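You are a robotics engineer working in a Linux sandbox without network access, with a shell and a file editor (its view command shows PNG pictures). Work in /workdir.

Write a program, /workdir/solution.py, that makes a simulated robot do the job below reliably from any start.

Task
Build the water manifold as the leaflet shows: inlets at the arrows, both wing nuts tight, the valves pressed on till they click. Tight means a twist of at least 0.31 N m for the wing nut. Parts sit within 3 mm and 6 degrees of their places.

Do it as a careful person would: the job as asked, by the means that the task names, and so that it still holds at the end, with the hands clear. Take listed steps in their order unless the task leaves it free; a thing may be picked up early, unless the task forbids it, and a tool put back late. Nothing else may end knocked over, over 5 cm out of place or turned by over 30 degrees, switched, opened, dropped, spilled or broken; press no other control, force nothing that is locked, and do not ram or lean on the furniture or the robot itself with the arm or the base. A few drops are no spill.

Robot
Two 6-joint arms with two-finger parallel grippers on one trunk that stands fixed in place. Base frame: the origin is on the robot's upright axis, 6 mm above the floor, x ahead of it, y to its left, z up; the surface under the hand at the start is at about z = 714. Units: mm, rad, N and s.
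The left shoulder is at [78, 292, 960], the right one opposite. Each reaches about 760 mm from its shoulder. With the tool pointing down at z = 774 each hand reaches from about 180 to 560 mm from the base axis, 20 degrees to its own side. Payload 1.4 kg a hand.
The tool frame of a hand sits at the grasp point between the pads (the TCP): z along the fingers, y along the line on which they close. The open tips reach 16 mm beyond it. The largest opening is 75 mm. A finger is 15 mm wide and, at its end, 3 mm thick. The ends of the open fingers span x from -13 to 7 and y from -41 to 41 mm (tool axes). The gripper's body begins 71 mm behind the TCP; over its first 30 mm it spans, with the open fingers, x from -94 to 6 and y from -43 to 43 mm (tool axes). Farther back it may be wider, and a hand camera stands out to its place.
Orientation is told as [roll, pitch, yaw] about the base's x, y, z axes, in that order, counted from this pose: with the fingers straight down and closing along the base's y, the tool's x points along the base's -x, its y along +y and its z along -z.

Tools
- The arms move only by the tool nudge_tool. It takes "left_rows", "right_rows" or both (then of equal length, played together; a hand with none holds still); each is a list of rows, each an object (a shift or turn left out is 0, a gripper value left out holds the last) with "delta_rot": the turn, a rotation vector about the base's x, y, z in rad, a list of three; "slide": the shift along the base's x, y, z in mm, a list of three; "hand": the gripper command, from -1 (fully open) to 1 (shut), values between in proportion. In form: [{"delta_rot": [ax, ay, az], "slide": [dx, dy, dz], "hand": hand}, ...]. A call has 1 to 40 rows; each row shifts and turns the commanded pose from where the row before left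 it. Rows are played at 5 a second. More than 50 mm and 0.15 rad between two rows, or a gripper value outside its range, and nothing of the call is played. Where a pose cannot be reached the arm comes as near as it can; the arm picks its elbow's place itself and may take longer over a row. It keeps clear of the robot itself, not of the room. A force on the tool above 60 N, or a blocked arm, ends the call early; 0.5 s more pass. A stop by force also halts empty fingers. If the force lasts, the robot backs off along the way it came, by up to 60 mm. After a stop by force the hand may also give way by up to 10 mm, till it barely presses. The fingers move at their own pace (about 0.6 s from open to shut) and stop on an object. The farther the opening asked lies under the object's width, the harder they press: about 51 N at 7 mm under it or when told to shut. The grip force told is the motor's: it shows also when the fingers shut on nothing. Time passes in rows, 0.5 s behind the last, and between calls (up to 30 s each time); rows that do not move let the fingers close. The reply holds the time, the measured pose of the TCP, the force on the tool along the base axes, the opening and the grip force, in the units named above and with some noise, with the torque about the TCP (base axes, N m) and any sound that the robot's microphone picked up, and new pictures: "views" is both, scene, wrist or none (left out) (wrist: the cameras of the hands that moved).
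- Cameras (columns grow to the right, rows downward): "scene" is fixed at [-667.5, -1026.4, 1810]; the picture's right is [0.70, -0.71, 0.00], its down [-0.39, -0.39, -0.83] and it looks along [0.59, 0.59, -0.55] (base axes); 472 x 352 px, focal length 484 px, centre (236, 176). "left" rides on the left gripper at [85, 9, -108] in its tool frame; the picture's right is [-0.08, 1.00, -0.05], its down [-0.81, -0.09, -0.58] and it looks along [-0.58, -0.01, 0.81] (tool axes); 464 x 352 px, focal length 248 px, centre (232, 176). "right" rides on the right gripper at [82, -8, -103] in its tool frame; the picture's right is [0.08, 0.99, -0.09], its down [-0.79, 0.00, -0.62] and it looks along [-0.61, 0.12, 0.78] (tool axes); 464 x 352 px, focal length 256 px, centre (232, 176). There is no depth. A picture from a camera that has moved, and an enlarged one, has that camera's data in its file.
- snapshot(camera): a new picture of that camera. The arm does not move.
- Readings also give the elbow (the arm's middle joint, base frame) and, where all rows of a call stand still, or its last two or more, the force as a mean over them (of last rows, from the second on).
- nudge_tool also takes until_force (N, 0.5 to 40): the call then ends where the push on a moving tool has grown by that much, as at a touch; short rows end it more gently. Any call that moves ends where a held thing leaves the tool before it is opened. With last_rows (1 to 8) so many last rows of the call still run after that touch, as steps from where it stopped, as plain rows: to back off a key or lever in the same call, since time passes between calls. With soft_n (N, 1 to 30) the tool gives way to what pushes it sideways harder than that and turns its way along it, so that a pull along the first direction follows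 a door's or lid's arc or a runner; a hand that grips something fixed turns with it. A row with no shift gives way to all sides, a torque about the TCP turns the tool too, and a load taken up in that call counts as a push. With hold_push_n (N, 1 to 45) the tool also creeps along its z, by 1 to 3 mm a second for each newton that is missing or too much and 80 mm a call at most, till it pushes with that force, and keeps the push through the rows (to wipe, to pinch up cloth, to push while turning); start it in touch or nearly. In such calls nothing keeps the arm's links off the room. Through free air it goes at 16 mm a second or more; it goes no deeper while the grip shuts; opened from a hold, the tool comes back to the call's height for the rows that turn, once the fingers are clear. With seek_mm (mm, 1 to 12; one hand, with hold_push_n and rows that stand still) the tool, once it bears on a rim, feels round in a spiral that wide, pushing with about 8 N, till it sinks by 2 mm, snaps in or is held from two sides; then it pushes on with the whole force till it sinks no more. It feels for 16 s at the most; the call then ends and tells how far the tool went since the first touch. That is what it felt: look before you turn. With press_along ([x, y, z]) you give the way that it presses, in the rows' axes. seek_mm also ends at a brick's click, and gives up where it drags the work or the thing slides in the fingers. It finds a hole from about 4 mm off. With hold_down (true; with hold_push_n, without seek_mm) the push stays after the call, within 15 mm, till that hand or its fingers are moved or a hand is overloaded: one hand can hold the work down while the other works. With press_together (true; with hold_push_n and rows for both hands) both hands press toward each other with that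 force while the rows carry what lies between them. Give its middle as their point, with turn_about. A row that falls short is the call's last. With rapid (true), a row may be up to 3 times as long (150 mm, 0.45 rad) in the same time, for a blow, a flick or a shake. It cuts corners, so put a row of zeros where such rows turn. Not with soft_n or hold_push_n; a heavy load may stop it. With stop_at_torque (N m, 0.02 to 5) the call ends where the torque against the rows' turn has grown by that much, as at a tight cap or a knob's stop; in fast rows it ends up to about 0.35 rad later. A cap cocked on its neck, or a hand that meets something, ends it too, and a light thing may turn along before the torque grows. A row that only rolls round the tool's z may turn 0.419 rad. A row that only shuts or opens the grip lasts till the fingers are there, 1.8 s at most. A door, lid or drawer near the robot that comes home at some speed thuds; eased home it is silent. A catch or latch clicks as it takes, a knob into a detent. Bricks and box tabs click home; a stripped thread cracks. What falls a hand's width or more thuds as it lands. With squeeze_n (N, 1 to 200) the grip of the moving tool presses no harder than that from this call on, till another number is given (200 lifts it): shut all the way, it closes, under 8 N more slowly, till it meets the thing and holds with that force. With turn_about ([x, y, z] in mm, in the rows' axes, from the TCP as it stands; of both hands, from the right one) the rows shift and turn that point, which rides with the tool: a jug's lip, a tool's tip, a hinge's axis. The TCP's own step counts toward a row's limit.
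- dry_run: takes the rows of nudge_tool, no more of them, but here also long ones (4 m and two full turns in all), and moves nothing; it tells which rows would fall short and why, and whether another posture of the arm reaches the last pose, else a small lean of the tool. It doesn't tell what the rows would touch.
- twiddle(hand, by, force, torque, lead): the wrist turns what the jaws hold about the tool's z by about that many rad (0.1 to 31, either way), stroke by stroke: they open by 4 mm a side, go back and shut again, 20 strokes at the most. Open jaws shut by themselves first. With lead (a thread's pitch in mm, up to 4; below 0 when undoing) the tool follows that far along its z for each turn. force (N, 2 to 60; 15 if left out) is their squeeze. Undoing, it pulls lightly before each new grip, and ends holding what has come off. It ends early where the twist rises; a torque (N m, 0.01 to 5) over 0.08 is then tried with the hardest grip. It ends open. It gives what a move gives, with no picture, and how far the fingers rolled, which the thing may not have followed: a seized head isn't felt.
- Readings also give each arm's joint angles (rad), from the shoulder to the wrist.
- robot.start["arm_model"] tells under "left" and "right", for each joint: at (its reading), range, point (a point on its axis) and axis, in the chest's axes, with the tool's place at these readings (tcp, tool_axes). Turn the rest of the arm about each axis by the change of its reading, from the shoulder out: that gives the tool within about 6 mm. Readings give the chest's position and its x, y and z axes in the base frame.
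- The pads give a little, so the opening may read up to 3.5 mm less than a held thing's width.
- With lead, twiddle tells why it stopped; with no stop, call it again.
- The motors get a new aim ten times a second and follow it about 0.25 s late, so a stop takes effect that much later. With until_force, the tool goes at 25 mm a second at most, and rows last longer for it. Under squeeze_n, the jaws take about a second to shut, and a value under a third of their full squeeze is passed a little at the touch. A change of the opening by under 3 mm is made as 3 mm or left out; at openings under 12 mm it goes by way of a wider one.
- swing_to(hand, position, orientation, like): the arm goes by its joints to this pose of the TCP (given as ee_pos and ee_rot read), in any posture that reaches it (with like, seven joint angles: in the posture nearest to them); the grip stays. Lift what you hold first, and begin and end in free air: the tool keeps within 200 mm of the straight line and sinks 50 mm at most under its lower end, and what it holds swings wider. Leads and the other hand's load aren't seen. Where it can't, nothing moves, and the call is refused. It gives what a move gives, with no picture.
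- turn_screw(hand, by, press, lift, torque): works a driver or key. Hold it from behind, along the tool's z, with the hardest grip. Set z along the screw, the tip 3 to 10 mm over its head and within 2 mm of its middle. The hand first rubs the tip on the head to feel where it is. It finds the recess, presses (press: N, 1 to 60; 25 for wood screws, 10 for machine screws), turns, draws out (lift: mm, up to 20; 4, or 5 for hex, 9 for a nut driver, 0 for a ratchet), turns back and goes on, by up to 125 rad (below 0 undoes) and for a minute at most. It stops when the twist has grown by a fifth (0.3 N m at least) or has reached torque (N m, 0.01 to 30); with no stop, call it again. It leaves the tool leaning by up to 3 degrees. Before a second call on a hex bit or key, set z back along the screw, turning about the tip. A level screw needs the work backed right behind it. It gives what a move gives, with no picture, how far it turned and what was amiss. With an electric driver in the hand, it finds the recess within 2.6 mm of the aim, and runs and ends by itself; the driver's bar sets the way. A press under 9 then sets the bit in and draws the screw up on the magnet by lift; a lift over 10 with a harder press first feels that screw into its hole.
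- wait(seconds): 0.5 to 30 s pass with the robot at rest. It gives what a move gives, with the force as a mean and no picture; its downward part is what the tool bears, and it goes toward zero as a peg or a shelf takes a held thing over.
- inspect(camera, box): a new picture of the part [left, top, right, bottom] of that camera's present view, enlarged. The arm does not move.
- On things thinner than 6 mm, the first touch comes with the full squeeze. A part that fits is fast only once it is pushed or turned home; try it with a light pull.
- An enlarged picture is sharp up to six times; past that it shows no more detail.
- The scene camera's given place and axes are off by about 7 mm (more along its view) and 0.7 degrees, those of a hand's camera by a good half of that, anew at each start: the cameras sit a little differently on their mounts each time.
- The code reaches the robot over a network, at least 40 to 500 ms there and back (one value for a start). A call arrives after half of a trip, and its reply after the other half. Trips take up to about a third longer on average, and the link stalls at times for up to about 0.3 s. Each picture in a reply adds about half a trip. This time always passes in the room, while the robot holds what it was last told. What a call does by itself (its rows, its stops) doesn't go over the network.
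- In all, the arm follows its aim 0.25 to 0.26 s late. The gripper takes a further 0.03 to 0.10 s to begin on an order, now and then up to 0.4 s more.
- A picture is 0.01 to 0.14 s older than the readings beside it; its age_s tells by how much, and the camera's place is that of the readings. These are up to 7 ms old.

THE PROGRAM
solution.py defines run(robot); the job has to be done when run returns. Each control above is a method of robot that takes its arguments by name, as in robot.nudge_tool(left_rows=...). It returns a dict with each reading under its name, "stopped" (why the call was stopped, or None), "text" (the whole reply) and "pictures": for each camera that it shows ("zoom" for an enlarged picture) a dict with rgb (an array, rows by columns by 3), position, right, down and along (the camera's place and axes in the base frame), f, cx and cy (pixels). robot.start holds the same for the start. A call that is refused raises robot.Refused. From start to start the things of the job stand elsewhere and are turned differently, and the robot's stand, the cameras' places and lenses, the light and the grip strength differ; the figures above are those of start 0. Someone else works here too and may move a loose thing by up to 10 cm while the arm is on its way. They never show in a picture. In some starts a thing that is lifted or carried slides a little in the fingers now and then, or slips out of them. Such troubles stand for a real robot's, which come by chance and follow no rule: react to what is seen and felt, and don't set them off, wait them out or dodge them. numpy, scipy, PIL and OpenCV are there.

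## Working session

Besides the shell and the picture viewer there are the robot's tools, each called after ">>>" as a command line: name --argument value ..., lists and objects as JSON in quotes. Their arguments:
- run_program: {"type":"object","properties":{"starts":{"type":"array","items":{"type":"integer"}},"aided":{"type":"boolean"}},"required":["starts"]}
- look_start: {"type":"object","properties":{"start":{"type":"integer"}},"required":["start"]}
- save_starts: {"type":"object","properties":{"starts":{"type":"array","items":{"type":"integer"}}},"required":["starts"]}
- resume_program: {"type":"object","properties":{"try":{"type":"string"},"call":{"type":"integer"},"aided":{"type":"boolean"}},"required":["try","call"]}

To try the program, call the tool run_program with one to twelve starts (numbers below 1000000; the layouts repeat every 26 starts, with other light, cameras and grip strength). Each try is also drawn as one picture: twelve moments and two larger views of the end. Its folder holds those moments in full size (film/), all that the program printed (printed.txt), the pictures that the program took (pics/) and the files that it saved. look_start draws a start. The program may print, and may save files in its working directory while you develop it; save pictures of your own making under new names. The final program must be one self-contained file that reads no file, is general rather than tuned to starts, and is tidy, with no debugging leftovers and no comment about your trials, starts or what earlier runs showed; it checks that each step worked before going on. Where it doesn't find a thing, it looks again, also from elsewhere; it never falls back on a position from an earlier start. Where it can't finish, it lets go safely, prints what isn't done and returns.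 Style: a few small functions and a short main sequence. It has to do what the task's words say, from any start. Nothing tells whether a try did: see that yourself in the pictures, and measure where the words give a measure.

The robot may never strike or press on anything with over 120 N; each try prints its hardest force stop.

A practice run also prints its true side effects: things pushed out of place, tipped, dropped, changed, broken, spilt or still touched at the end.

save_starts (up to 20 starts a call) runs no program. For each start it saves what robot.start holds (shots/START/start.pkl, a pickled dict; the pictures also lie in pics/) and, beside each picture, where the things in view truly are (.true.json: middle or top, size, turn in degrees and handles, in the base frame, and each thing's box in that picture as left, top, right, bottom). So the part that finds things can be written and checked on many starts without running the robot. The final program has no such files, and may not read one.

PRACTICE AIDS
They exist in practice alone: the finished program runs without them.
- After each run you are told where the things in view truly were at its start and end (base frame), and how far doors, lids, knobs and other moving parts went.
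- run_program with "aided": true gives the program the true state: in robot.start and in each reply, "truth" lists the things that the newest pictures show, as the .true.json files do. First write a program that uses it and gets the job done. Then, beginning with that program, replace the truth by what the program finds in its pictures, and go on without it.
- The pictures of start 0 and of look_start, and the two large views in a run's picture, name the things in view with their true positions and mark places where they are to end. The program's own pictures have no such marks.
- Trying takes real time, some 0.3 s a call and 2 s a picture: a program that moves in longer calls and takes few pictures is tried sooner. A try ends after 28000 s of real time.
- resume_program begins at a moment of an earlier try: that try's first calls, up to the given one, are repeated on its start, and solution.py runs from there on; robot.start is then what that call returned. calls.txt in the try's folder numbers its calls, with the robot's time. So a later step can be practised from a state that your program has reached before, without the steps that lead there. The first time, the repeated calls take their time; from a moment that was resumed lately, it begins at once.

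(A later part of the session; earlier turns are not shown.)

```bash
cd /workdir && wc -l src/*.py && cat src/a_geom.py src/b_kit.py
```

```text
  130 src/a_geom.py
  187 src/b_kit.py
  131 src/c_fit.py
  201 src/d_arm.py
  129 src/e_see.py
  128 src/f_plan.py
  141 src/g_job.py
  344 src/h_move.py
   20 src/x_cal.py
   57 src/x_dbg.py
   17 src/x_dither.py
   17 src/x_dry.py
   29 src/x_full.py
   34 src/x_pics.py
   19 src/x_pulse.py
    7 src/x_res.py
   31 src/x_survey.py
   17 src/x_t1.py
   12 src/x_t2.py
   13 src/x_t3.py
 1664 total
import contextlib
import functools
import itertools

import cv2
import numpy as np
from scipy.spatial import ConvexHull
from scipy.spatial.transform import Rotation

X, Y, Z = np.eye(3)
rad = np.radians


class Trouble(Exception):
    """The job can't be carried on."""


class Slipped(Exception):
    """The part has left the fingers."""


# ---------------------------------------------------------------- poses (4 x 4 matrices, mm)

def unit(v):
    return v / np.maximum(np.linalg.norm(v, axis=-1, keepdims=True), 1e-12)


def heading(v):
    return np.degrees(np.arctan2(v[1], v[0]))


def pose(position=(0, 0, 0), turn=(0, 0, 0)):
    """A pose from a position and a rotation (vector or matrix)."""
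    T, turn = np.eye(4), np.asarray(turn, float)
    T[:3, :3] = turn if turn.ndim == 2 else cv2.Rodrigues(turn)[0]
    T[:3, 3] = position
    return T


def spin(axis, degrees):
    return pose(turn=axis * rad(degrees))


def inv(T):
    return pose(-T[:3, 3] @ T[:3, :3], T[:3, :3].T)


def carry(T, points):
    return np.asarray(points, float) @ T[:3, :3].T + T[:3, 3]


def moved(T, step):
    """T shifted by step[:3] and turned about its own origin by step[3:], in the outer axes."""
    return pose(T[:3, 3] + step[:3], pose(turn=step[3:])[:3, :3] @ T[:3, :3])


def between(A, B):
    """The step that moves A to B."""
    return np.r_[B[:3, 3] - A[:3, 3], Rotation.from_matrix(B[:3, :3] @ A[:3, :3].T).as_rotvec()]


def gap(A, B):
    """Distance (mm) and angle (degrees) between two poses."""
    step = between(A, B)
    return np.linalg.norm(step[:3]), np.degrees(np.linalg.norm(step[3:]))


# ---------------------------------------------------------------- shapes made of convex solids

def box(x, y, z):
    return np.array(list(itertools.product(x, y, z)), float)


def lathe(profile, x=0, y=0, sides=24):
    """Corners of an upright round solid; profile lists (radius, z)."""
    a = (np.arange(sides) + 0.5) * 2 * np.pi / sides
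    return np.vstack([np.c_[x + r * np.cos(a), y + r * np.sin(a), np.full(sides, z)] for r, z in profile])


def both(value):
    return -value, value


class Shape:
    """Convex solids, each a (material, corners) pair, with points strung along their edges."""

    def __init__(self, solids, spacing):
        self.solids, self.corners, samples = [], [corners for _, corners in solids], []
        for material, corners in solids:
            hull = ConvexHull(corners)
            planes = hull.equations[np.unique(hull.equations.round(4) + 0.0, axis=0, return_index=True)[1]]
            middle = (corners.min(0) + corners.max(0)) / 2
            self.solids.append((material, planes, middle, np.linalg.norm(corners - middle, axis=1).max()))
            for face, k in itertools.product(range(len(hull.simplices)), range(3)):
                other = hull.neighbors[face, k]
                n1, n2 = hull.equations[face, :3], hull.equations[other, :3]
                if other > face and n1 @ n2 < 0.9999:
                    a, b = corners[np.delete(hull.simplices[face], k)]
                    count = int(np.linalg.norm(b - a) / spacing) + 1
                    samples += [np.r_[a + (b - a) * (i + 0.5) / count, unit(b - a), n1, n2] for i in range(count)]
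        self.points, self.tangents, self.face1, self.face2 = np.split(np.array(samples), 4, axis=1)

    def hit(self, T, eye, rays):
        """Distance and material of the first solid on each unit ray from eye; steel may mirror what lies under it."""
        eye, rays = carry(inv(T), eye), rays @ T[:3, :3]
        depth, found = np.full(len(rays), np.inf), np.zeros(len(rays), int)
        for material, planes, middle, radius in self.solids:
            offset = middle - eye
            near = np.flatnonzero(offset @ offset - (rays @ offset) ** 2 < radius ** 2)
            slope = rays[near] @ planes[:, :3].T + 1e-12
            t = -(planes[:, :3] @ eye + planes[:, 3]) / slope
            entry = np.where(slope < 0, t, 0)
            enter, leave = entry.max(1), np.where(slope > 0, t, np.inf).min(1)
            first = (enter < leave) & (enter < depth[near])
            near = near[first]
            depth[near], found[near] = enter[first], material
            if material == STEEL:
                normals = planes[entry[first].argmax(1), :3]
                mirrored = rays[near] - 2 * np.vecdot(rays[near], normals)[:, None] * normals
                found[near[mirrored @ T[2, :3] < 0]] = MIRROR
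        return depth, found

    def clearance(self, T, points):
        """Distance of each point from the shape, below zero inside; underrated beyond edges."""
        points = carry(inv(T), points)
        out = np.full(len(points), 30.0)
        for _, planes, middle, radius in self.solids:
            near = np.flatnonzero(((points - middle) ** 2).sum(1) < (radius + 30) ** 2)
            out[near] = np.minimum(out[near], (points[near] @ planes[:, :3].T + planes[:, 3]).max(1))
        return out
# ---------------------------------------------------------------- the kit
# The job's frame has its origin under the middle of the backboard, x towards the HOT label, y towards the arrows.

WOOD, WHITE, BLACK, STEEL, RED, BLUE, BRASS, COPPER, VAGUE, FINGER, GREY, BORE, MIRROR, FAR_STEEL = range(14)
TONE_AXES = np.array([(1 / 3, 1 / 3, 1 / 3), (1.5, -1.5, 0), (-0.75, -0.75, 1.5)])    # light, red, blue
TONES = np.array([(0, 0, 0), (0.6, -0.3, 0.6), (-0.8, -0.3, 0.6), (0, -0.3, 0.6), (-0.4, 1.2, 0.1), (-0.3, -0.9, 1.5),
                  (-0.1, 0, -0.6), (0, 0.4, -0.2), (0, 0, 0), (-0.6, -0.3, 0.6), (0.1, -0.3, 0.6), (-0.9, -0.3, 0.6),
                  (np.nan,) * 3, (np.nan,) * 3])
TABLE, BAR_SEAT, STRAP_SEAT, NUT_SEAT, VALVE_SEAT, THREAD_START, STUD_TOP = -15.0, 22.8, 48.8, 58.8, 58.5, 65.0, 69.8
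BAR_X, BRACKET_Y, STUB_Y = {RED: 42.0, BLUE: -42.0}, 95.2, 45.0
DOWN = np.diag([-1.0, 1, -1])
WING_SPAN, HUB = 36, 14.8
WING_HEIGHT = {90: 7.4, 119: 4.7}    # how high the wing tips are when a nut lies tipped over by so many degrees
SQUEEZE = 12
PLAY = 8    # how much wider than a part the jaws open round it


def along_x(corners):
    return corners[:, [2, 0, 1]]


def beam(x, half_width, z, chamfer):
    low, high = z
    return np.vstack([box(x, both(half_width), (low + chamfer, high - chamfer)), box(x, both(half_width - chamfer), z)])


def backboard():
    solids = [(WOOD, box(both(130), both(360), (-0.1, 0))), (VAGUE, box(both(89.6), both(149.4), (0, 15))),
              (WHITE, box(both(89.8), both(149.6), (15, 16)))]
    for s, colour in ((-1, BLUE), (1, RED)):
        x, y = BAR_X[colour], s * BRACKET_Y
        span = (y - 12, y + 12)
        solids += [(colour, box((s * 70, s * 86.1), both(75.2), (15, 16.05))),
                   (colour, np.vstack([box((x,), (127,), (15, 16.05)), box((x - 11.2, x + 11.2), (147.2,), (15, 16.05))])),
                   (BLACK, box(both(68), span, (16, 26.8))),
                   (BLACK, np.vstack([box(both(30.5), span, (16, 45)), box(both(27.5), (y - 9, y + 9), (48,))])),
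                   (GREY, lathe([(3.05, 47), (3.05, STUD_TOP - 0.6), (2.45, STUD_TOP)], 0, y, 16))]
        for u in both(1):
            solids += [(GREY, lathe([(4.1, 15), (4.1, 16.3)], u * 78.1, s * 138.1, 8)),
                       (BLACK, box((u * 53.9, u * 68), span, (16, 47.6)))]
            solids += [(BLACK, box((u * 57.1, u * 68), (y + k * 8.55, y + k * 12), (46.6, 56.6))) for k in both(1)]
    return Shape(solids, 4)


def bar(colour):
    solids = [(colour, beam(both(18.1), 15.05, (-0.05, 30.05), 1.8)),
              (BRASS, along_x(lathe([(10.5, -112.2), (10.5, -118.5)], 0, 15, 6))),
              (colour, along_x(lathe([(13, 112.2), (13, 118)], 0, 15))),
              (BRASS, along_x(lathe([(10.5, 118), (10.5, 135)], 0, 15)))]
    for s in both(1):
        body = np.vstack([beam((s * 18.1, s * 80.2), 15, (0, 30), 1.8), box((s * 82,), both(13.2), (1.8, 28.2))])
        solids += [(BRASS, body), (BRASS, beam((s * 82, s * 112.2), 11, (4, 26), 1.4)),
                   (BRASS, lathe([(12, 30), (12, 32)], s * STUB_Y)),
                   (COPPER, lathe([(6.1, 32), (6.1, 45.4), (4.5, 47)], s * STUB_Y)),
                   (BORE, lathe([(3.7, 46), (3.7, 47.05)], s * STUB_Y))]
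    return Shape(solids, 2.5)


def strap():
    return Shape([(STEEL, box(both(68), both(7.95), (0, 10))), (WOOD, lathe([(3.75, 9), (3.75, 10.05)]))], 2)


def wing_nut():
    wing = [(5.7, 9), (10.7, 18.7), (15.7, 18.8), (17.9, 12), (14.8, 4.9), (6, 1)]
    return Shape([(STEEL, lathe([(7.35, 0.1), (7.35, 8.85)])), (MIRROR, lathe([(3.5, 0), (3.5, 9)]))]
                 + [(STEEL, np.array([(s * r, y, z) for r, z in wing for y in both(1.85)])) for s in both(1)], 1)


def valve(colour):
    handle = np.vstack([beam((17.3, 20.8), 4.3, (17.4, 42.7), 1), box((16.3, 21.8), both(3.3), (18.4, 41.7))])
    return Shape([(BRASS, lathe([(10.35, 0), (10.8, 0.45), (10.8, 40)])), (BORE, lathe([(6.2, -0.05), (6.2, 1)])),
                  (colour, lathe([(11.9, 40), (11.9, 53), (10.9, 54)])), (BORE, lathe([(6.4, 53), (6.4, 54.05)])),
                  (BRASS, along_x(lathe([(3.75, 5), (3.75, 16.3)], 0, 28, 12))), (colour, handle)], 1.5)


def gripper(opening, material=VAGUE, margin=1.5):
    """The fingers and the body behind them in the tool's frame, grown by a margin."""
    solids = [(VAGUE, box((-96, 10), both(75), (-43, -100)))]
    for s in both(1):
        tip, middle, root = (box((x - margin, 5.6 + margin), (s * (opening / 2 + 0.3 - margin), s * (opening / 2 + y + margin)), (z,))
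                             for x, y, z in ((-5.6, 2.7, 16 + margin), (-27, 7.8, -12), (-60, 22, -45)))
        solids += [(material, np.vstack([tip, middle])), (material, np.vstack([middle, root]))]
    return Shape(solids, 2 if material == FINGER else 50)


def fixtures():
    """The job board with its cleats, guides, rails and pegs."""
    solids = [box(both(130), both(360), (TABLE, 0))]
    for s, u in itertools.product(both(1), both(1)):
        solids += [box((u * 40, u * 102), (s * 100, s * 162), (0, 10)), box((u * 55, u * 80), (s * 184, s * 226), (0, 10)),
                   box((42 + u * 38, 48 + u * 38), (s * 244, s * 280), (0, 8)), lathe([(5, 0), (5, 10)], 70 + u * 35, s * 320, 8),
                   lathe([(2.5, 0), (2.5, 10)], -35, s * 320, 8)]
    return Shape([(WOOD, corners) for corners in solids], 100)


def leaflet():
    """The sheet on its stand, in strips, from the middle of its lower edge."""
    return Shape([(WHITE, carry(spin(Y, -60), box((s, s + 11), both(210), (-0.5, 0)))) for s in range(0, 297, 11)], 12)


def leaning(yaw, lean):
    """The tool's turn when it points down, leans forward by lean and faces yaw (degrees)."""
    return spin(Z, yaw) @ spin(Y, -lean) @ pose(turn=DOWN)


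def pinches(width, places, yaws, leans, depths):
    """Grasps across a width, as (tool pose, width, cost); the fingertips go a depth past the place."""
    return [(pose(place) @ leaning(yaw, lean) @ pose((depth / 3 - 0.5, 0, depth - 16)), width, 0.5 * i + 0.4 * k)
            for i, place in enumerate(places) for yaw in yaws for lean in leans for k, depth in enumerate(depths)]


def end_pinches(width, middle, rolls, depth):
    """Grasps of a lying part by its two ends."""
    return [(pose(middle * Z) @ spin(Z, roll) @ spin(X, -90) @ tool, width, 2)
            for roll in rolls for tool, _, _ in pinches(width, [(0, 0, 0)], (0, 180), (0,), (depth,))]


def wing_pinches():
    """Grasps of a lying wing nut by its wing tips, with the fingertips right down on the table."""
    grasps = []
    for side, yaw, lean, pitch in itertools.product((0, 180), (90, 270), range(-35, 41, 5), WING_HEIGHT):
        touch = np.interp(lean, (-35, -20, 0, 20, 40), (-6, -4, 0, 2.5, 4.5))
        low = max((x - touch) * np.sin(rad(lean)) for x in both(5.6))
        tool = pose((0, 0, low + 0.2 - WING_HEIGHT[pitch])) @ leaning(yaw, lean) @ pose((-touch, 0, -16))
        grasps.append((pose(12 * Z) @ spin(Z, side) @ spin(X, -pitch) @ tool, WING_SPAN, max(lean - 10, 0) / 25 + (pitch > 90)))
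    return grasps


class Part:
    """A loose part: the colour and point by which it is spotted, and how it may lie, be held and be put down.

    rests lists stances, each with a tilt from which the part falls into it; slant is how far the hand may lean
    while it fits the part.
    """

    def __init__(self, name, shape, weight, colour, mark, stances, grasps, rests=((0, 0),), slant=55):
        self.name, self.shape, self.weight, self.colour, self.mark = name, shape, weight, colour, np.array(mark, float)
        self.stances = [pose((0, 0, -carry(S, shape.points - mark)[:, 2].min())) @ S @ pose(-self.mark) for S in stances]
        low, high = shape.points.min(0), shape.points.max(0)
        self.middle, self.size = (low + high) / 2, np.linalg.norm(high - low)
        free = [g for g in grasps if shape.clearance(inv(g[0]), hand_points(g[1] + PLAY)).min() > 1.5]
        self.grasps, self.widths, self.costs = map(np.array, zip(*free))
        self.rests, self.slant, self.T, self.fitted = rests, slant, None, False


@functools.cache
def hand_points(opening):
    """Points all over the fingers, the gripper's body, the wrist and the camera, in the tool's frame."""
    points = [box(np.linspace(-97, 9, 6), np.linspace(-54, 54, 6), (-67,)), box((-97, -44, 9), (-54, 0, 54), (-100,)),
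              box((62, 92, 122), (-32, 0, 32), (-90, -150)), box((-84, -4), both(38), (-150, -205))]
    for z in (16, 11, 5, -3, -12, -22, -33, -45, -60):
        back, thick, margin = (np.interp(-z, (-16, 12, 45, 60), v) for v in ((-5.6, -27, -60, -85), (2.7, 7.8, 22, 22), (0, 1, 3, 3)))
        across = (opening / 2, opening / 2 + thick + margin)
        points += [box(np.linspace(back - margin, 5.6 + margin, 3 + int(-back / 20)), np.multiply(across, s), (z,)) for s in both(1)]
    return np.vstack(points)


def kit():
    """The ten parts, in the leaflet's order."""
    upright, any_lean, some_lean = np.eye(4), range(-130, 131, 10), range(-35, 51, 5)
    names, parts = {RED: "red", BLUE: "blue"}, []
    for colour in (RED, BLUE):
        parts.append(Part(names[colour] + " bar", bar(colour), 4, colour, (0, 0, 20), [upright, spin(X, 90), spin(X, -90)],
                          pinches(30, [(x, 0, 15) for x in (0, 15, -15)], (0, 180), some_lean, (10, 5))))
    for _ in range(2):
        parts.append(Part("strap", strap(), 0.8, STEEL, (0, 0, 5), [upright, spin(X, 90)],
                          pinches(16, [(x, 0, 5) for x in (0, 15, -15, 30, -30)], (0, 180), some_lean, (3.5, 2, 0.5))))
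    for _ in range(2):
        lying = [spin(X, 90) @ spin(Z, roll) for roll in (0, 18, -18)]
        parts.append(Part("wing nut", wing_nut(), 0.2, STEEL, (0, 0, 9), [upright, *lying, spin(X, 119)],
                          pinches(HUB, [(0, 0, 5)], (0, 180), range(-20, 31, 5), (3, 1.5))
                          + wing_pinches() + end_pinches(17, 9.5, range(0, 360, 10), 4),
                          ((0, 15), (0, -15), (0, 30), (0, -30), (0, 22), (0, -22), (1, 0), (2, 0), (3, 0)), 22))
    for colour in (RED, RED, BLUE, BLUE):
        lying = [spin(Y, -tilt) @ spin(Z, roll) for tilt in (88, 65, 115) for roll in (107, -107)]
        parts.append(Part(names[colour] + " valve", valve(colour), 1.3, colour, (0, 0, 45),
                          [upright, *lying, spin(Y, -88) @ spin(Z, 45), spin(Y, -88) @ spin(Z, -45), spin(Y, 180)],
                          pinches(23.8, [(0, 0, 46), (0, 0, 51)], range(0, 360, 15), any_lean, (6,))
                          + pinches(21.6, [(0, 0, 8)], range(0, 360, 15), (-130, -110, -90, -70, 70, 90, 110, 130), (6, 3))
                          + end_pinches(54, 27, range(0, 360, 10), 7),
                          ((0, 0), (0, 0), (0, 0), (1, 0), (2, 0)), 32))
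    return parts


BOARD, FIXTURES = (backboard(), np.eye(4)), (fixtures(), np.eye(4))
```

```bash
cd /workdir && cat src/c_fit.py src/d_arm.py
```

```text
# ---------------------------------------------------------------- fitting shapes to pictures

class View:
    """A picture with its camera's pose and its colour gradients."""

    def __init__(self, picture, camera):
        self.rgb, self.camera = picture["rgb"], camera
        self.f, self.centre = picture["f"], np.array([picture["cx"], picture["cy"]]) - 0.5
        self.size = np.array(self.rgb.shape[1::-1])
        smooth = cv2.GaussianBlur(self.rgb.astype(np.float32) + 25, (0, 0), 0.8)
        self.tones = cv2.transform(np.log(smooth), TONE_AXES)
        smooth = smooth ** 2
        around = cv2.blur(cv2.blur(smooth, (21, 21)), (21, 21)) * 2
        self.slopes = [cv2.transform(cv2.Sobel(smooth, -1, dx, 1 - dx, scale=1 / 8) / around, TONE_AXES)
                       for dx in (1, 0)]

    def shrunk(self, scale, point):
        """The same view with no more than scale pixels to a mm at the point."""
        k = min(1.0, scale * carry(inv(self.camera), point)[2] / self.f)
        (cx, cy), rgb = (self.centre + 0.5) * k, cv2.resize(self.rgb, None, fx=k, fy=k, interpolation=cv2.INTER_AREA)
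        return View({"rgb": rgb, "f": self.f * k, "cx": cx, "cy": cy}, self.camera)

    def project(self, points):
        local = carry(inv(self.camera), points)
        return self.centre + self.f * local[..., :2] / np.maximum(local[..., 2:], 1)

    def rays(self, pixels):
        flat = (np.asarray(pixels, float) - self.centre) / self.f
        return unit(np.concatenate([flat, np.ones_like(flat[..., :1])], -1)) @ self.camera[:3, :3].T

    def shows(self, pixels, margin=3):
        return ((pixels > margin) & (pixels < self.size - 1 - margin)).all(-1)

    def edge_strength(self, pixels, normals, change):
        """Contrast across the normals (n, 2) at the pixels (n, k, 2), where it suits the expected change of tone."""
        gx, gy = (sample(slope, pixels) for slope in self.slopes)
        nx, ny = normals[:, None, :1], normals[:, None, 1:]
        across, along = gx * nx + gy * ny, gy * nx - gx * ny
        size = np.sqrt(np.vecdot(across, across)) + 1e-6
        suits = np.nan_to_num(np.vecdot(across, change[:, None]) / size, nan=1)
        return np.maximum(size - 0.7 * np.sqrt(np.vecdot(along, along)), 0) * np.clip((suits + 0.1) / 0.6, 0, 1)


def sample(image, pixels):
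    return cv2.remap(image, pixels.astype(np.float32), None, cv2.INTER_LINEAR)


def first_hit(scene, eye, rays):
    depths, materials = zip(*[shape.hit(T, eye, rays) for shape, T in scene])
    return np.min(depths, 0), np.choose(np.argmin(depths, 0), materials)


def outline(view, shape, T, others=()):
    """Edge points of the shape that the view shows with different materials on their two sides."""
    eye, scene = view.camera[:3, 3], [(shape, T), *others]
    sight = carry(inv(T), eye) - shape.points
    front1, front2 = (shape.face1 * sight).sum(1) > 0, (shape.face2 * sight).sum(1) > 0
    crease = front1 & front2 & ((shape.face1 * shape.face2).sum(1) < 0.8)
    index = np.flatnonzero((front1 != front2) | crease)
    index = index[view.shows(view.project(carry(T, shape.points[index])))]
    points = carry(T, shape.points[index])
    pixels, distance = view.project(points), np.linalg.norm(points - eye, axis=1)
    along = view.project(points + 0.1 * shape.tangents[index] @ T[:3, :3].T) - pixels
    normals = unit(along[:, ::-1] * [1, -1])
    depth, material = first_hit(scene, eye, view.rays(np.vstack([pixels + k * normals for k in (-1.2, 0, 1.2)])))
    depth, material = depth.reshape(3, -1), material.reshape(3, -1)
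    material[np.isin(material, (STEEL, MIRROR)) & (depth > distance + 4)] = FAR_STEEL
    keep = (material[0] != material[2]) & (depth[1] > distance - 0.6) & (depth.min(0) > distance - 12)
    keep &= (material != VAGUE).all(0) & (np.linalg.norm(along, axis=1) > 0.02 * view.f / distance)
    return index[keep], pixels[keep], normals[keep], unit(TONES[material[2, keep]] - TONES[material[0, keep]])


def nearest_edges(view, pixels, normals, change, reach):
    """Offset along each normal to the most likely edge, and how far that edge can be trusted."""
    steps = np.arange(-np.ceil(reach) - 1, np.ceil(reach) + 2)
    strength = view.edge_strength(pixels[:, None] + steps[:, None] * normals[:, None], normals, change)
    inner = strength[:, 1:-1]
    peaks = np.where((inner >= strength[:, :-2]) & (inner >= strength[:, 2:]), inner, 0)
    rows, best = np.arange(len(pixels)), np.argmax(np.sqrt(peaks) * np.exp(-0.5 * (steps[1:-1] / reach) ** 2), 1)
    a, b, c = (strength[rows, best + k] for k in range(3))
    offset = steps[best + 1] + np.clip(0.5 * (a - c) / np.minimum(a - 2 * b + c, -1e-6), -0.5, 0.5)
    return offset, np.clip((peaks[rows, best] - 0.012) / 0.05, 0, 1)


def fit(views, shape, T, others=(), spread=(10, 0.1), reaches=(8, 5, 3, 2), known=None):
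    """Refine the pose T so that the shape's outline lies on the edges in the views.

    Returns the pose, the share of the outline that met an edge, and the pose's information matrix.
    """
    start = T
    known = np.diag(np.repeat(np.array(spread, float) ** -2, 3)) if known is None else known
    for reach in reaches:
        found = []
        for view in views:
            index, pixels, normals, change = outline(view, shape, T, others)
            if len(index):
                offset, trust = nearest_edges(view, pixels, normals, change, reach)
                found.append((view, shape.points[index], normals, (pixels * normals).sum(1) + offset, trust))
        if not found:
            return T, 0.0, known
        trust = np.concatenate([f[4] for f in found])
        for scale in (reach, reach / 2, reach / 3, reach / 3):
            error, jacobian = map(np.concatenate, zip(*[edge_errors(T, *f[:4]) for f in found]))
            weight = 0.2 * trust / (1 + (error / scale) ** 2) ** 2
            information = jacobian.T * weight @ jacobian + known
            T = moved(T, np.linalg.solve(information, jacobian.T * weight @ error + known @ between(T, start)))
    return T, float(np.mean(np.sqrt(trust) * (np.abs(error) < 1.2))), information


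def edge_errors(T, view, points, normals, seen):
    """Pixel errors across the edges, and how a step of the pose T changes them."""
    points = carry(T, points)
    local = carry(inv(view.camera), points)
    flat = (local[:, :2] / local[:, 2:] * normals).sum(1)
    slope = np.c_[normals, -flat] * view.f / local[:, 2:] @ view.camera[:3, :3].T
    return seen - view.f * flat - normals @ view.centre, np.c_[slope, np.cross(points - T[:3, 3], slope)]


def slide(view, shape, T, reach, others=(), step=1):
    """Shift T across the view by up to reach pixels to where its outline meets most edges."""
    index, pixels, normals, change = outline(view, shape, T, others)
    if len(index) < 10:
        return T, 0.0
    every = len(index) // 300 + 1
    shifts = np.mgrid[-reach:reach + 1:step, -reach:reach + 1:step].reshape(2, -1).T
    strength = view.edge_strength(pixels[::every, None] + shifts, normals[::every], change[::every])
    score = np.sqrt(np.minimum(strength, 0.1) / 0.1).mean(0)
    depth = carry(inv(view.camera), carry(T, shape.points[index]))[:, 2].mean()
    return pose(view.camera[:3, :2] @ shifts[score.argmax()] * depth / view.f) @ T, float(score.max())


# ---------------------------------------------------------------- the arms

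SIDES = {"left": 1, "right": -1}
WRIST = np.array([-44.0, 0, -166])
UPPER_ARM, FOREARM, CRANK, WRIST_LINK = 264.0, 252.2, 0.2405, 74.5
LOWEST = np.array([-2.0, -1.2, 0.50, -1.46, -1.40, -1.98])
HIGHEST = np.array([2.0, 1.9, 2.90, 1.48, 1.40, 1.98])
FRICTION = np.array([[12, 27, 17, 15, 14, 15], [10, 23, 13, 12, 15, 14]]) / 1000    # rad of lag, going down and up
STIFFNESS = np.array([80, 80, 80, 10, 10, 10]) * 1000    # N mm / rad
BACKLASH = np.array([0.0034, 0.0015, 0.0004, 0.0011, 0.0022, 0.0017])


def joints_at(T):
    """The six joint angles that put the TCP at T (one pose or a stack of them, seen from the shoulder)."""
    x, z = T[..., :3, 0], T[..., :3, 2]
    wrist = T[..., :3, 3] + T[..., :3, :3] @ WRIST
    ahead = unit(wrist * [1, 1, 0])
    across = np.cross(Z, ahead)
    link = np.arctan2(np.vecdot(z, ahead), z[..., 2]) % (2 * np.pi)
    out, up = np.vecdot(wrist, ahead) - 20 - WRIST_LINK * np.sin(link), wrist[..., 2] - WRIST_LINK * np.cos(link)
    bend = np.arccos(np.clip((out ** 2 + up ** 2 - UPPER_ARM ** 2 - FOREARM ** 2) / (2 * UPPER_ARM * FOREARM), -1, 1))
    shoulder = np.arctan2(out, up) - np.arctan2(FOREARM * np.sin(bend), UPPER_ARM + FOREARM * np.cos(bend))
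    pivot = unit(np.cross(across, z))
    return np.stack([np.arctan2(ahead[..., 1], ahead[..., 0]), shoulder, bend + CRANK, link - shoulder - bend - CRANK,
                     np.arcsin(np.clip(np.vecdot(z, across), -1, 1)),
                     np.arctan2(np.vecdot(x, np.cross(z, pivot)), np.vecdot(x, pivot))], -1)


def tool_at(q):
    """The pose of the TCP at the joint angles q, seen from the shoulder."""
    ahead, across = np.array([[np.cos(q[0]), np.sin(q[0]), 0], [-np.sin(q[0]), np.cos(q[0]), 0]])
    upper, fore, link = (np.sin(a) * ahead + np.cos(a) * Z for a in (q[1], q[1] + q[2] - CRANK, q[1:4].sum()))
    z, pivot = np.cos(q[4]) * link + np.sin(q[4]) * across, np.cross(across, link)
    x = np.cos(q[5]) * pivot + np.sin(q[5]) * np.cross(z, pivot)
    axes = np.c_[x, np.cross(z, x), z]
    return pose(20 * ahead + UPPER_ARM * upper + FOREARM * fore + WRIST_LINK * link - axes @ WRIST, axes)


def compliance(q, tip):
    """How far the joints' commands must lead for each N and N mm with which the point tip of the tool is to bear."""
    return np.array([between(tool_at(q) @ tip, tool_at(q + step) @ tip) for step in np.eye(6) / 1e5]).T * 1e5 / STIFFNESS


def sag(q):
    """What the arm's weight bends into its joints, unseen by the motors."""
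    lean = np.cos(q[4]) * np.sin(q[1:4].sum())
    return 0.004 * np.array([0, np.sin(q[1]), np.sin(q[1] + q[2] - CRANK), lean + np.tanh(20 * lean) / 2, 0, 0])


def arc(start, goal, lift=0.0):
    """A path between two sets of joint angles, on which the shoulder rises by lift (rad)."""
    count = int(max(np.abs((goal - start) / [0.07, 0.07, 0.09, 0.12, 0.12, 0.12]).max(), 1) + lift / 0.025) + 1
    share = np.arange(1, count + 1)[:, None] / count
    return start + (goal - start) * (3 - 2 * share) * share ** 2 - lift * np.sin(np.pi * share) * np.eye(6)[1]


class Arm:
    """One arm with its camera. Its poses are in the job's frame, corrected by every sight of the backboard."""

    def __init__(self, robot, side):
        self.robot, self.side, self.origin = robot, side, np.array([60, 300 * SIDES[side], 960])
        self.shoulder, self.errors, self.slack, self.motors = pose(self.origin), np.zeros(15), 0, None
        self.doubt = np.diag(np.repeat([50, 0.012, 0.1, 0.015, 0.05, 0.006], [3, 2, 1, 3, 3, 3]) ** 2)
        self.friction, self.lead, self.load, self.shunned, self.news = FRICTION.copy(), FRICTION, 0, [], ""
        self.read(robot.start)
        self.aim = self.reading
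        picture = robot.start["pictures"][side]
        axes = Rotation.from_matrix(np.c_[picture["right"], picture["down"], picture["along"]]).as_matrix()
        self.lens = View(picture, np.eye(4))
        self.mount = inv(self.reading) @ pose(picture["position"] - self.origin, axes)

    def read(self, reply):
        self.reply, self.opening = reply, reply[self.side + "_opening"]
        self.force, self.torque = (np.array(reply[self.side + key]) for key in ("_contact_force", "_ft_torque"))
        turn = Rotation.from_euler("xyz", reply[self.side + "_ee_rot"]).as_matrix()
        self.reading = pose(reply[self.side + "_ee_pos"] - self.origin, turn @ DOWN)
        motors = joints_at(self.reading)
        step = motors - (motors if self.motors is None else self.motors)
        self.motors, self.slack = motors, np.clip(self.slack - step, -BACKLASH, BACKLASH)
        self.doubt[6:12, 6:12] += np.diag(1e-6 * np.repeat([1, 4], 3) * (np.abs(step).max() + 0.05))

    def joints_with(self, errors):
        return self.motors + errors[6:12] + sag(self.motors) + self.slack

    def camera_with(self, errors):
        tool = moved(self.shoulder, errors[:6]) @ tool_at(self.joints_with(errors))
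        return tool @ pose(turn=errors[12:]) @ self.mount

    base = property(lambda self: moved(self.shoulder, self.errors[:6]))
    q = property(lambda self: self.joints_with(self.errors))
    tool = property(lambda self: self.base @ tool_at(self.q))
    camera = property(lambda self: self.camera_with(self.errors))

    def joints(self, T):
        return joints_at(inv(self.base) @ T)

    def leeway(self, tools):
        """How far (rad) the joints stay from their ends, and the hand from the robot's body, at each tool pose."""
        tools = inv(self.base) @ tools
        q, camera, body = joints_at(tools) - self.errors[6:12], tools @ (103, 0, -126, 1), tools @ (-44, 0, -85, 1)
        room = [np.hypot(np.maximum(p[:, 0] - 69, 0), p[:, 2] + 140) - r for p, r in ((camera, 60), (body, 115))]
        room += [np.hypot(camera[:, 0], camera[:, 1]) - 100, 200 * (1.15 + SIDES[self.side] * q[:, 0])]
        return np.c_[q - LOWEST, HIGHEST - q, np.transpose(room) / 200].min(1)

    def learn(self, seen, information):
        """Kalman update of the arm's errors, from the pose at which the backboard was seen instead of the origin."""
        camera, before, noise = inv(seen) @ self.camera, self.errors, np.linalg.inv(information)
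        noise += np.diag(np.repeat([0.1, 0.001], 3) ** 2)
        for _ in range(3):
            back = inv(self.camera)
            J = np.array([between(np.eye(4), self.camera_with(self.errors + step) @ back) for step in np.eye(15) / 1e5]).T * 1e5
            gain = self.doubt @ J.T @ np.linalg.inv(J @ self.doubt @ J.T + noise)
            self.errors = before + gain @ (between(np.eye(4), camera @ back) + J @ (self.errors - before))
        self.doubt = self.doubt - gain @ J @ self.doubt

    def play(self, aims, hand=None, **options):
        """Send the commanded pose through aims. Tells whether all rows were played."""
        rows = []
        for aim in aims:
            step = between(self.aim, aim)
            count = int(max(np.linalg.norm(step[:3]) / 48, np.linalg.norm(step[3:]) / 0.145)) + 1
            rows += [{"slide": (step[:3] / count).tolist(), "delta_rot": (step[3:] / count).tolist()}] * count
            self.aim = aim
        if hand is not None:
            rows[0] = dict(rows[0], hand=hand)
        for first in range(0, len(rows), 40):
            self.read(self.robot.nudge_tool(**{self.side + "_rows": rows[first:first + 40]}, **options))
            self.news = self.reply["text"]
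            if self.reply["stopped"] or "out of reach" in self.news:
                self.relax()
                if "left the tool" in self.news:
                    raise Slipped
                return False
        return True

    def relax(self):
        """Command the very pose that the motors have reached."""
        position, orientation, like = (self.reply[self.side + key] for key in ("_ee_pos", "_ee_rot", "_joint angles"))
        self.aim = self.reading
        with contextlib.suppress(self.robot.Refused):
            self.read(self.robot.swing_to(hand=self.side, position=position, orientation=orientation, like=like))

    def drive(self, path, learn=True, **options):
        """Follow a path of joint angles to a gentle stop, each joint commanded ahead by what it needs to get moving."""
        before, aims, way = self.q, [], np.zeros(6)
        passed, (last, end) = before, [before, *path][-2:]
        for q in [*path[:-1], *(last + share * (end - last) for share in (0.6, 0.87, 1, 1))]:
            going = np.abs(q - passed) > 0.0008
            way, passed = np.where(going, np.sign(q - passed), way), np.where(going, q, passed)
            own = (way > 0) * 1, range(6)
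            lift = self.load * compliance(q, np.eye(4))[2] if self.load else 0
            aims.append(tool_at(q + way * self.lead[own] + lift - self.errors[6:12] - sag(q)))
        done = self.play(aims, **options)
        if done and learn:
            lag, went, usual = self.lead[own] + way * (end - self.q), way * (self.q - before) > 0.001, self.friction[own]
            self.friction[own] += 0.15 * went * (np.clip(lag, 0.6 * FRICTION[own], 1.5 * FRICTION[own]) - usual)
            self.lead = np.where(way == 0, self.lead, 0.9 * self.friction)
            self.lead[own] = np.clip(lag + 0.07 * usual * np.abs(way) * ~went, np.where(went, 0.7, 0.9) * usual, 1.5 * usual)
        return done

    def line(self, goal, pace=30, **options):
        """Go straight to a pose, pace mm a row."""
        start = self.tool
        step = between(start, goal)
        count = int(max(np.linalg.norm(step[:3]) / pace, np.linalg.norm(step[3:]) / (0.004 * pace))) + 1
        return self.drive(self.joints(np.array([moved(start, step * (i + 1) / count) for i in range(count)])), **options)

    def move(self, goal):
        return self.drive(arc(self.q, goal))

    def descend(self, goal, within):
        """Come down to within so many mm of a pose; where the joints stick or slip too much, rise and try again."""
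        for attempt in range(4):
            if attempt:
                self.line(raised(goal, 12), 6)
            self.line(goal, 4)
            if gap(self.tool, goal)[0] < within + 0.3 * attempt:
                return True
        return False

    def bear(self, T, point, loads):
        """With the tool at the pose T, bear on a point with one load after another (N and N mm)."""
        q, turn = self.joints(T), np.kron(np.eye(2), self.base[:3, :3])
        return self.drive(q + loads @ turn @ compliance(q, inv(T) @ pose(point)), learn=False)

    def set_jaws(self, opening, **options):
        if abs(opening - self.opening) > 2:
            self.load = 0
            self.play([self.aim], hand=float(np.clip(1 - opening / 37.5, -1, 1)), **options)

    def picture(self, point=None, span=None):
        """The camera's view; with a point, the part of it that shows span mm around that point, enlarged."""
        if point is None:
            return View(self.robot.snapshot(camera=self.side)["pictures"][self.side], self.camera)
        point, size = carry(inv(self.camera), point), self.lens.size
        part = size * np.clip(span * self.lens.f / max(point[2], 1) / size[1], 1 / 6, 1)
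        corner = np.clip(self.lens.project(point) - part / 2, 0, size - part)
        reply = self.robot.inspect(camera=self.side, box=[*map(float, corner), *map(float, corner + part)])
        return View(reply["pictures"]["zoom"], self.camera)
```

```bash
cd /workdir && cat src/e_see.py src/f_plan.py
```

```text
# ---------------------------------------------------------------- finding things

PARKED = np.array([0.5, -0.45, 1.9, 1.45, 0, 0])
SIGHT = unit(np.array([0, -0.3, 1]))    # the middle of what a camera sees past the fingers, in its own axes


def patches(mask, least):
    """The middles of the mask's patches of at least so many pixels, largest first."""
    _, _, stats, middles = cv2.connectedComponentsWithStats(mask.astype(np.uint8))
    return [middles[i] for i in 1 + np.argsort(-stats[1:, 4]) if stats[i, 4] >= least]


def on_level(view, pixel, z):
    eye, ray = view.camera[:3, 3], view.rays(pixel)
    return eye + ray * (z - eye[2]) / ray[..., 2:]


def lookout(arm, target, distance, yaw=0, lean=-15):
    """Joint angles from which the camera sees the target, with the tool turned as nearly as it can as asked."""
    turns = sorted(itertools.product(range(-120, 121, 15), range(-15, 61, 5)),
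                   key=lambda t: abs(t[0] - yaw) + 3 * abs(t[1] - lean))
    tools = pose(target) @ np.array([leaning(*t) for t in turns]) @ pose(-carry(arm.mount, SIGHT * distance))
    return arm.joints(tools[np.argmax(np.minimum(arm.leeway(tools), 0.05))])


def mount_by_fingers(arm, view):
    """The camera's place on the tool as the open fingers in the view tell it, or None."""
    fingers = gripper(arm.opening, FINGER, 0)
    tool = view.camera @ inv(arm.mount)
    tool, share, _ = fit([view], fingers, slide(view, fingers, tool, 20)[0], spread=(6, 0.0001))
    return inv(tool) @ view.camera if share > 0.6 else None


def board_in(arm, view):
    """The pose of the backboard in a view, or None. Any two blue patches may be the ends of its COLD label."""
    hand, fits, eye = [(gripper(arm.opening, margin=4), arm.tool)], [], view.camera[:3, 3]
    ends = [on_level(view, pixel, 750) - eye for pixel in patches(view.tones[..., 2] > 0.45, 40)[:6]]
    for a, b in itertools.permutations(ends, 2):
        scale = 96 / np.linalg.norm(b - a)
        if 0.7 < scale < 1.4:
            guess = pose(eye + scale * (a + b) / 2, Z * np.arctan2(a[0] - b[0], b[1] - a[1])) @ pose((78, 0, -16))
            fits.append(fit([view], BOARD[0], guess, hand, (30, 0.1), (12, 10, 8, 5, 3, 2)))
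    T, share, _ = max(fits, key=lambda f: f[1], default=(None, 0, None))
    return T if share > 0.6 else None


def sight_board(arm, view, others=()):
    """Correct the arm's idea of where it is, and the view's, by what the view shows of the backboard."""
    others = [(gripper(arm.opening, margin=2), arm.tool), *others]
    for reach in (0, 30):
        T, _ = slide(view, *BOARD, reach, others, 2)
        T, share, information = fit([view], BOARD[0], T, others, (20, 0.05), (4 + reach / 3, 4, 3, 2))
        if share > 0.65 and merit(view, BOARD[0], T, share, others) > 40:
            arm.learn(T, information)
            view.camera = arm.camera
            return True
    return False


def parked(arm):
    return PARKED * [SIDES[arm.side], 1, 1, 1, 1, 1]


def find_board(arm):
    """Find the backboard, and by it and by the fingers how the arm and its camera truly stand."""
    side, mounts = SIDES[arm.side], []

    def look(*where):
        arm.move(lookout(arm, *where))
        view = arm.picture()
        mounts.extend(mount for mount in [mount_by_fingers(arm, view)] if mount is not None)
        arm.mount[:3, 3] = np.median(mounts or [arm.mount], 0)[:3, 3]
        view.camera = arm.camera
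        return view

    for x, y in ((400, 0), (480, 0), (320, 0), (420, 200), (420, -200)):
        T = board_in(arm, look((x, y, 750), 400, -30 * side, 5))
        if T is not None:
            break
    else:
        raise Trouble("the backboard was not found")
    level = pose(T[:3, 3], Z * np.arctan2(T[1, 0], T[0, 0]))
    arm.shoulder = inv(level) @ arm.shoulder
    arm.learn(inv(level) @ T, np.diag(np.repeat([3, 0.02], 3) ** -2))
    for distance, yaw, lean in ((300, -30, 15), (260, -30, -10), (300, 50, 0), (280, -100, 20), (300, 0, 40)):
        sight_board(arm, look((0, 20 * side, 30), distance, yaw * side, lean))


def floor_at(points):
    return np.where((np.abs(points[..., :2]) < (130, 360)).all(-1), 0, TABLE)


def spots(view, colour, known):
    """Pixels where a patch of that colour lies on the table and none of the known things accounts for it."""
    middle = np.array([-100, 110, 150])
    contrast = view.tones - (cv2.medianBlur(np.clip(view.tones * 60 + middle, 0, 255).astype(np.uint8), 51) - middle) / 60
    blue = view.tones[..., 2] > 0.3
    mask = {RED: contrast[..., 1] > 0.55, BLUE: blue, STEEL: (contrast[..., 2] > 0.17) & ~blue}[colour]
    pixels = np.argwhere(mask)[:, ::-1]
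    free = (np.abs(on_level(view, pixels, 0)[:, :2] - (60, 0)) < (275, 570)).all(1)
    for shift in ((0, 0), (3, 0), (-3, 0), (0, 3), (0, -3)):
        free &= np.isin(first_hit(known, view.camera[:3, 3], view.rays(pixels + shift))[1], WOOD)
    mask[tuple(pixels[~free, ::-1].T)] = False
    return patches(mask, 20)


def merit(view, shape, T, share, others):
    """How much more of the shape's outline meets edges than would by chance."""
    return (share - 0.4) * len(outline(view, shape, T, others)[0])


def search(view, part, ray, others):
    """The pose of the part, lying about where the ray from the camera ends, that best fits the view, and its share."""
    eye, guesses = view.camera[:3, 3], []
    point = eye + ray * (10 - eye[2]) / ray[2]
    scale = 7 / np.sqrt(part.size)
    coarse, fine = view.shrunk(scale, point), view.shrunk(min(2.5 * scale, 2), point)
    for stance, yaw in itertools.product(part.stances, np.arange(0, 360, 9 * scale)):
        level = floor_at(point) + carry(stance, part.mark)[2]
        T = pose(eye + ray * (level - eye[2]) / ray[2] - carry(stance, part.mark)) @ spin(Z, yaw) @ stance
        guesses.append(slide(coarse, part.shape, T, 10, others[:1], 2))
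    best = [T for T, _ in sorted(guesses, key=lambda g: -g[1])[:16]]
    for picture, reaches, count in ((coarse, (3, 2), 5), (fine, (5, 3, 2, 2), 1)):
        fits = [fit([picture], part.shape, T, others, (6, 0.25), reaches)[:2] for T in best]
        fits.sort(key=lambda f: -merit(picture, part.shape, *f, others))
        best = [T for T, _ in fits[:count]]
    return fits[0]


# ---------------------------------------------------------------- planning

HOVER = 45


class Relief:
    """How high things stand over the table, on a 1 mm grid."""
    CORNER, CELLS = np.array([-400, -700]), np.array([900, 1400])

    def __init__(self, things):
        self.grown = {0: np.full(self.CELLS, TABLE, np.float32)}
        solids = [carry(T, corners) for shape, T in [FIXTURES, *things] for corners in shape.corners]
        for corners in sorted(solids, key=lambda c: c[:, 2].max()):
            cells = np.int32(np.round(corners[:, :2] - self.CORNER))
            cv2.fillConvexPoly(self.grown[0], cv2.convexHull(cells[:, ::-1].copy()), corners[:, 2].max())

    def under(self, points, margin):
        """The height of the highest thing within a margin (mm) round each point."""
        if margin not in self.grown:
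            self.grown[margin] = cv2.dilate(self.grown[0], cv2.getStructuringElement(cv2.MORPH_ELLIPSE, (2 * margin + 1,) * 2))
        cells = np.clip(points[..., :2] - self.CORNER + 0.5, 0, self.CELLS - 1).astype(int)
        return self.grown[margin][cells[..., 0], cells[..., 1]]

    def clearance(self, poses, points, margin):
        """The least height of the points over the relief, at each of the poses."""
        points = points @ poses[:, :3, :3].transpose(0, 2, 1) + poses[:, None, :3, 3]
        return (points[..., 2] - self.under(points, margin)).min(1)


def raised(T, height):
    return pose(Z * height) @ T


def awkwardness(arm, relief, tools, width, grace=0):
    """A cost for each tool pose with the jaws round a width: endless where it can't be reached or hits something."""
    cost = np.full(len(tools), np.inf)
    index = np.flatnonzero((tools[:, 2, 2] < -0.3) & (np.abs(tools[:, 2, 1]) < 0.5))
    index = index[arm.leeway(raised(tools[index], HOVER)) > -grace / 50]
    leeway = arm.leeway(tools[index])
    tight, roomy = (relief.clearance(tools[index], hand_points(width + PLAY), margin) for margin in (1, 5))
    lean, reach = np.arccos(np.clip(-tools[index, 2, 2], -1, 1)), np.linalg.norm((tools[index] - arm.base)[:, :2, 3], axis=1)
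    cost[index] = lean ** 2 + (reach / 600) ** 6 + 10 * np.maximum(0.12 - leeway, 0) + 2 * (roomy < 0)
    cost[index[(leeway < -grace / 50) | (tight < -grace)]] = np.inf
    for q in arm.shunned:
        cost[index] += 2 * (np.abs(arm.joints(raised(tools[index], HOVER)) - q).max(1) < 0.15)
    return cost


def resting_places(part, relief, tries):
    """Free, flat spots for the part: pairs of the pose in which it is let go and that in which it comes to rest."""
    random, places, points = np.random.default_rng(tries), [], part.shape.points[::7]
    for _ in range(tries):
        stance, tilt = part.rests[random.integers(len(part.rests))]
        x, y, yaw = random.triangular(-175, -175, 140), random.uniform(-450, 450), random.uniform(0, 360)
        T = pose((x, y, 0)) @ spin(Z, yaw) @ part.stances[stance]
        at = carry(T, points)
        foot, level = at[:, 2] < 2, floor_at(at).min()
        if (floor_at(at[foot] + np.sign(at[foot]) * 12) == level).all() and at[:, 0].min() > -175:
            if (relief.under(at, 12) <= level + np.where(foot, 0, at[:, 2])).all():
                tilted = T @ spin(unit(X + random.choice((0, 0, 0.3, -0.3)) * Y), tilt)
                places.append((raised(tilted, level - carry(tilted, points)[:, 2].min()), raised(T, level)))
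    return places


class Plan:
    """The least awkward way to bring a part to one of its seats, in up to four moves by either arm."""

    def __init__(self, arms, part, relief, seats, stopovers, effort):
        self.arms, self.part, self.relief, self.seats, self.origin = arms, part, relief, len(seats), len(seats + stopovers)
        pairs = [(T, T) for T in (*seats, *stopovers, part.T)] + resting_places(part, relief, 25 * effort)
        self.places, self.rests = map(np.array, zip(*pairs))
        self.left = np.where(np.arange(len(pairs)) < self.seats, 0, np.inf)
        putting, taking = self.costs(self.places[:effort]), self.costs(self.rests[self.seats:effort])
        putting[:, -part.grasps[:, 2, 2] < np.cos(rad(part.slant)), :self.seats] = np.inf
        for _ in range(4):
            self.onward = (putting + self.left[:effort]).min(2)
            self.rate(slice(self.seats, effort), taking)

    def rate(self, some, taking):
        """Work out what is left to do from some of the resting places, given the costs of taking the part there."""
        risk = 3 + 10 * (1 - np.vecdot(self.rests[some, :, 2], self.places[some, :, 2]))
        self.left[some] = risk + (taking + self.onward[..., None]).min((0, 1))

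    def costs(self, places):
        """The cost of each arm's holding the part in each grasp at each of the places."""
        part = self.part
        cost = np.zeros((len(self.arms), len(part.grasps), len(places))) + part.costs[:, None]
        for (i, arm), width in itertools.product(enumerate(self.arms), set(part.widths)):
            some = part.widths == width
            tools = (places @ part.grasps[some, None]).reshape(-1, 4, 4)
            cost[i, some] += awkwardness(arm, self.relief, tools, width).reshape(some.sum(), len(places))
        return cost

    def cost(self):
        return (self.costs(levelled(self.part)[None])[..., 0] + self.onward).min()

    def grasp(self):
        """The arm, grasp and width with which to take the part from where it lies, or None."""
        T = levelled(self.part)
        away = [np.abs(arm.joints(raised(T, HOVER) @ self.part.grasps) - arm.q).max(1) for arm in self.arms]
        total = self.costs(T[None])[..., 0] + self.onward + 2 * np.minimum(away, 0.3)
        arm, index = np.unravel_index(total.argmin(), total.shape)
        if total.min() < np.inf:
            return self.arms[arm], inv(self.part.T) @ T @ self.part.grasps[index], self.part.widths[index]

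    def destination(self, arm, grasp, width):
        """The number of the place to which to bring the part in the grasp that came about; the seats come first."""
        strict, lenient = (awkwardness(arm, self.relief, self.places @ grasp, width, grace) for grace in (0, 4))
        lenient[:self.seats] += 1000 * (-grasp[2, 2] < np.cos(rad(self.part.slant + 8)))
        cost = (np.minimum(strict, lenient + 3) + lenient) / 2
        fresh = [i for i in np.argsort(cost)[:80] if i > self.origin and self.left[i] == np.inf]
        self.rate(fresh, self.costs(self.rests[fresh]))
        cost += np.minimum(np.abs(arm.joints(raised(self.places, HOVER) @ grasp) - arm.q).max(1), 0.25) * 4
        cost += np.r_[self.left[:self.seats], np.minimum(self.left[self.seats:], 100)]
        cost[self.origin] = 200
        return cost.argmin()


def levelled(part):
    """The part's pose; for a lying wing nut, the nearest one in which it lies with its wings level."""
    T = part.T
    if part.name != "wing nut" or T[2, 2] > 0.7:
        return T
    pitch, tips = 90 if T[2, 2] > -0.25 else 119, carry(T, 12 * Z)
    tips[2] = floor_at(tips) + WING_HEIGHT[pitch] if tips[2] < floor_at(tips) + 12 else tips[2]
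    return pose(tips, Z * np.arctan2(T[0, 2], -T[1, 2])) @ spin(X, pitch) @ spin(Z, 180 * (T[2, 1] < 0)) @ pose(-12 * Z)
```

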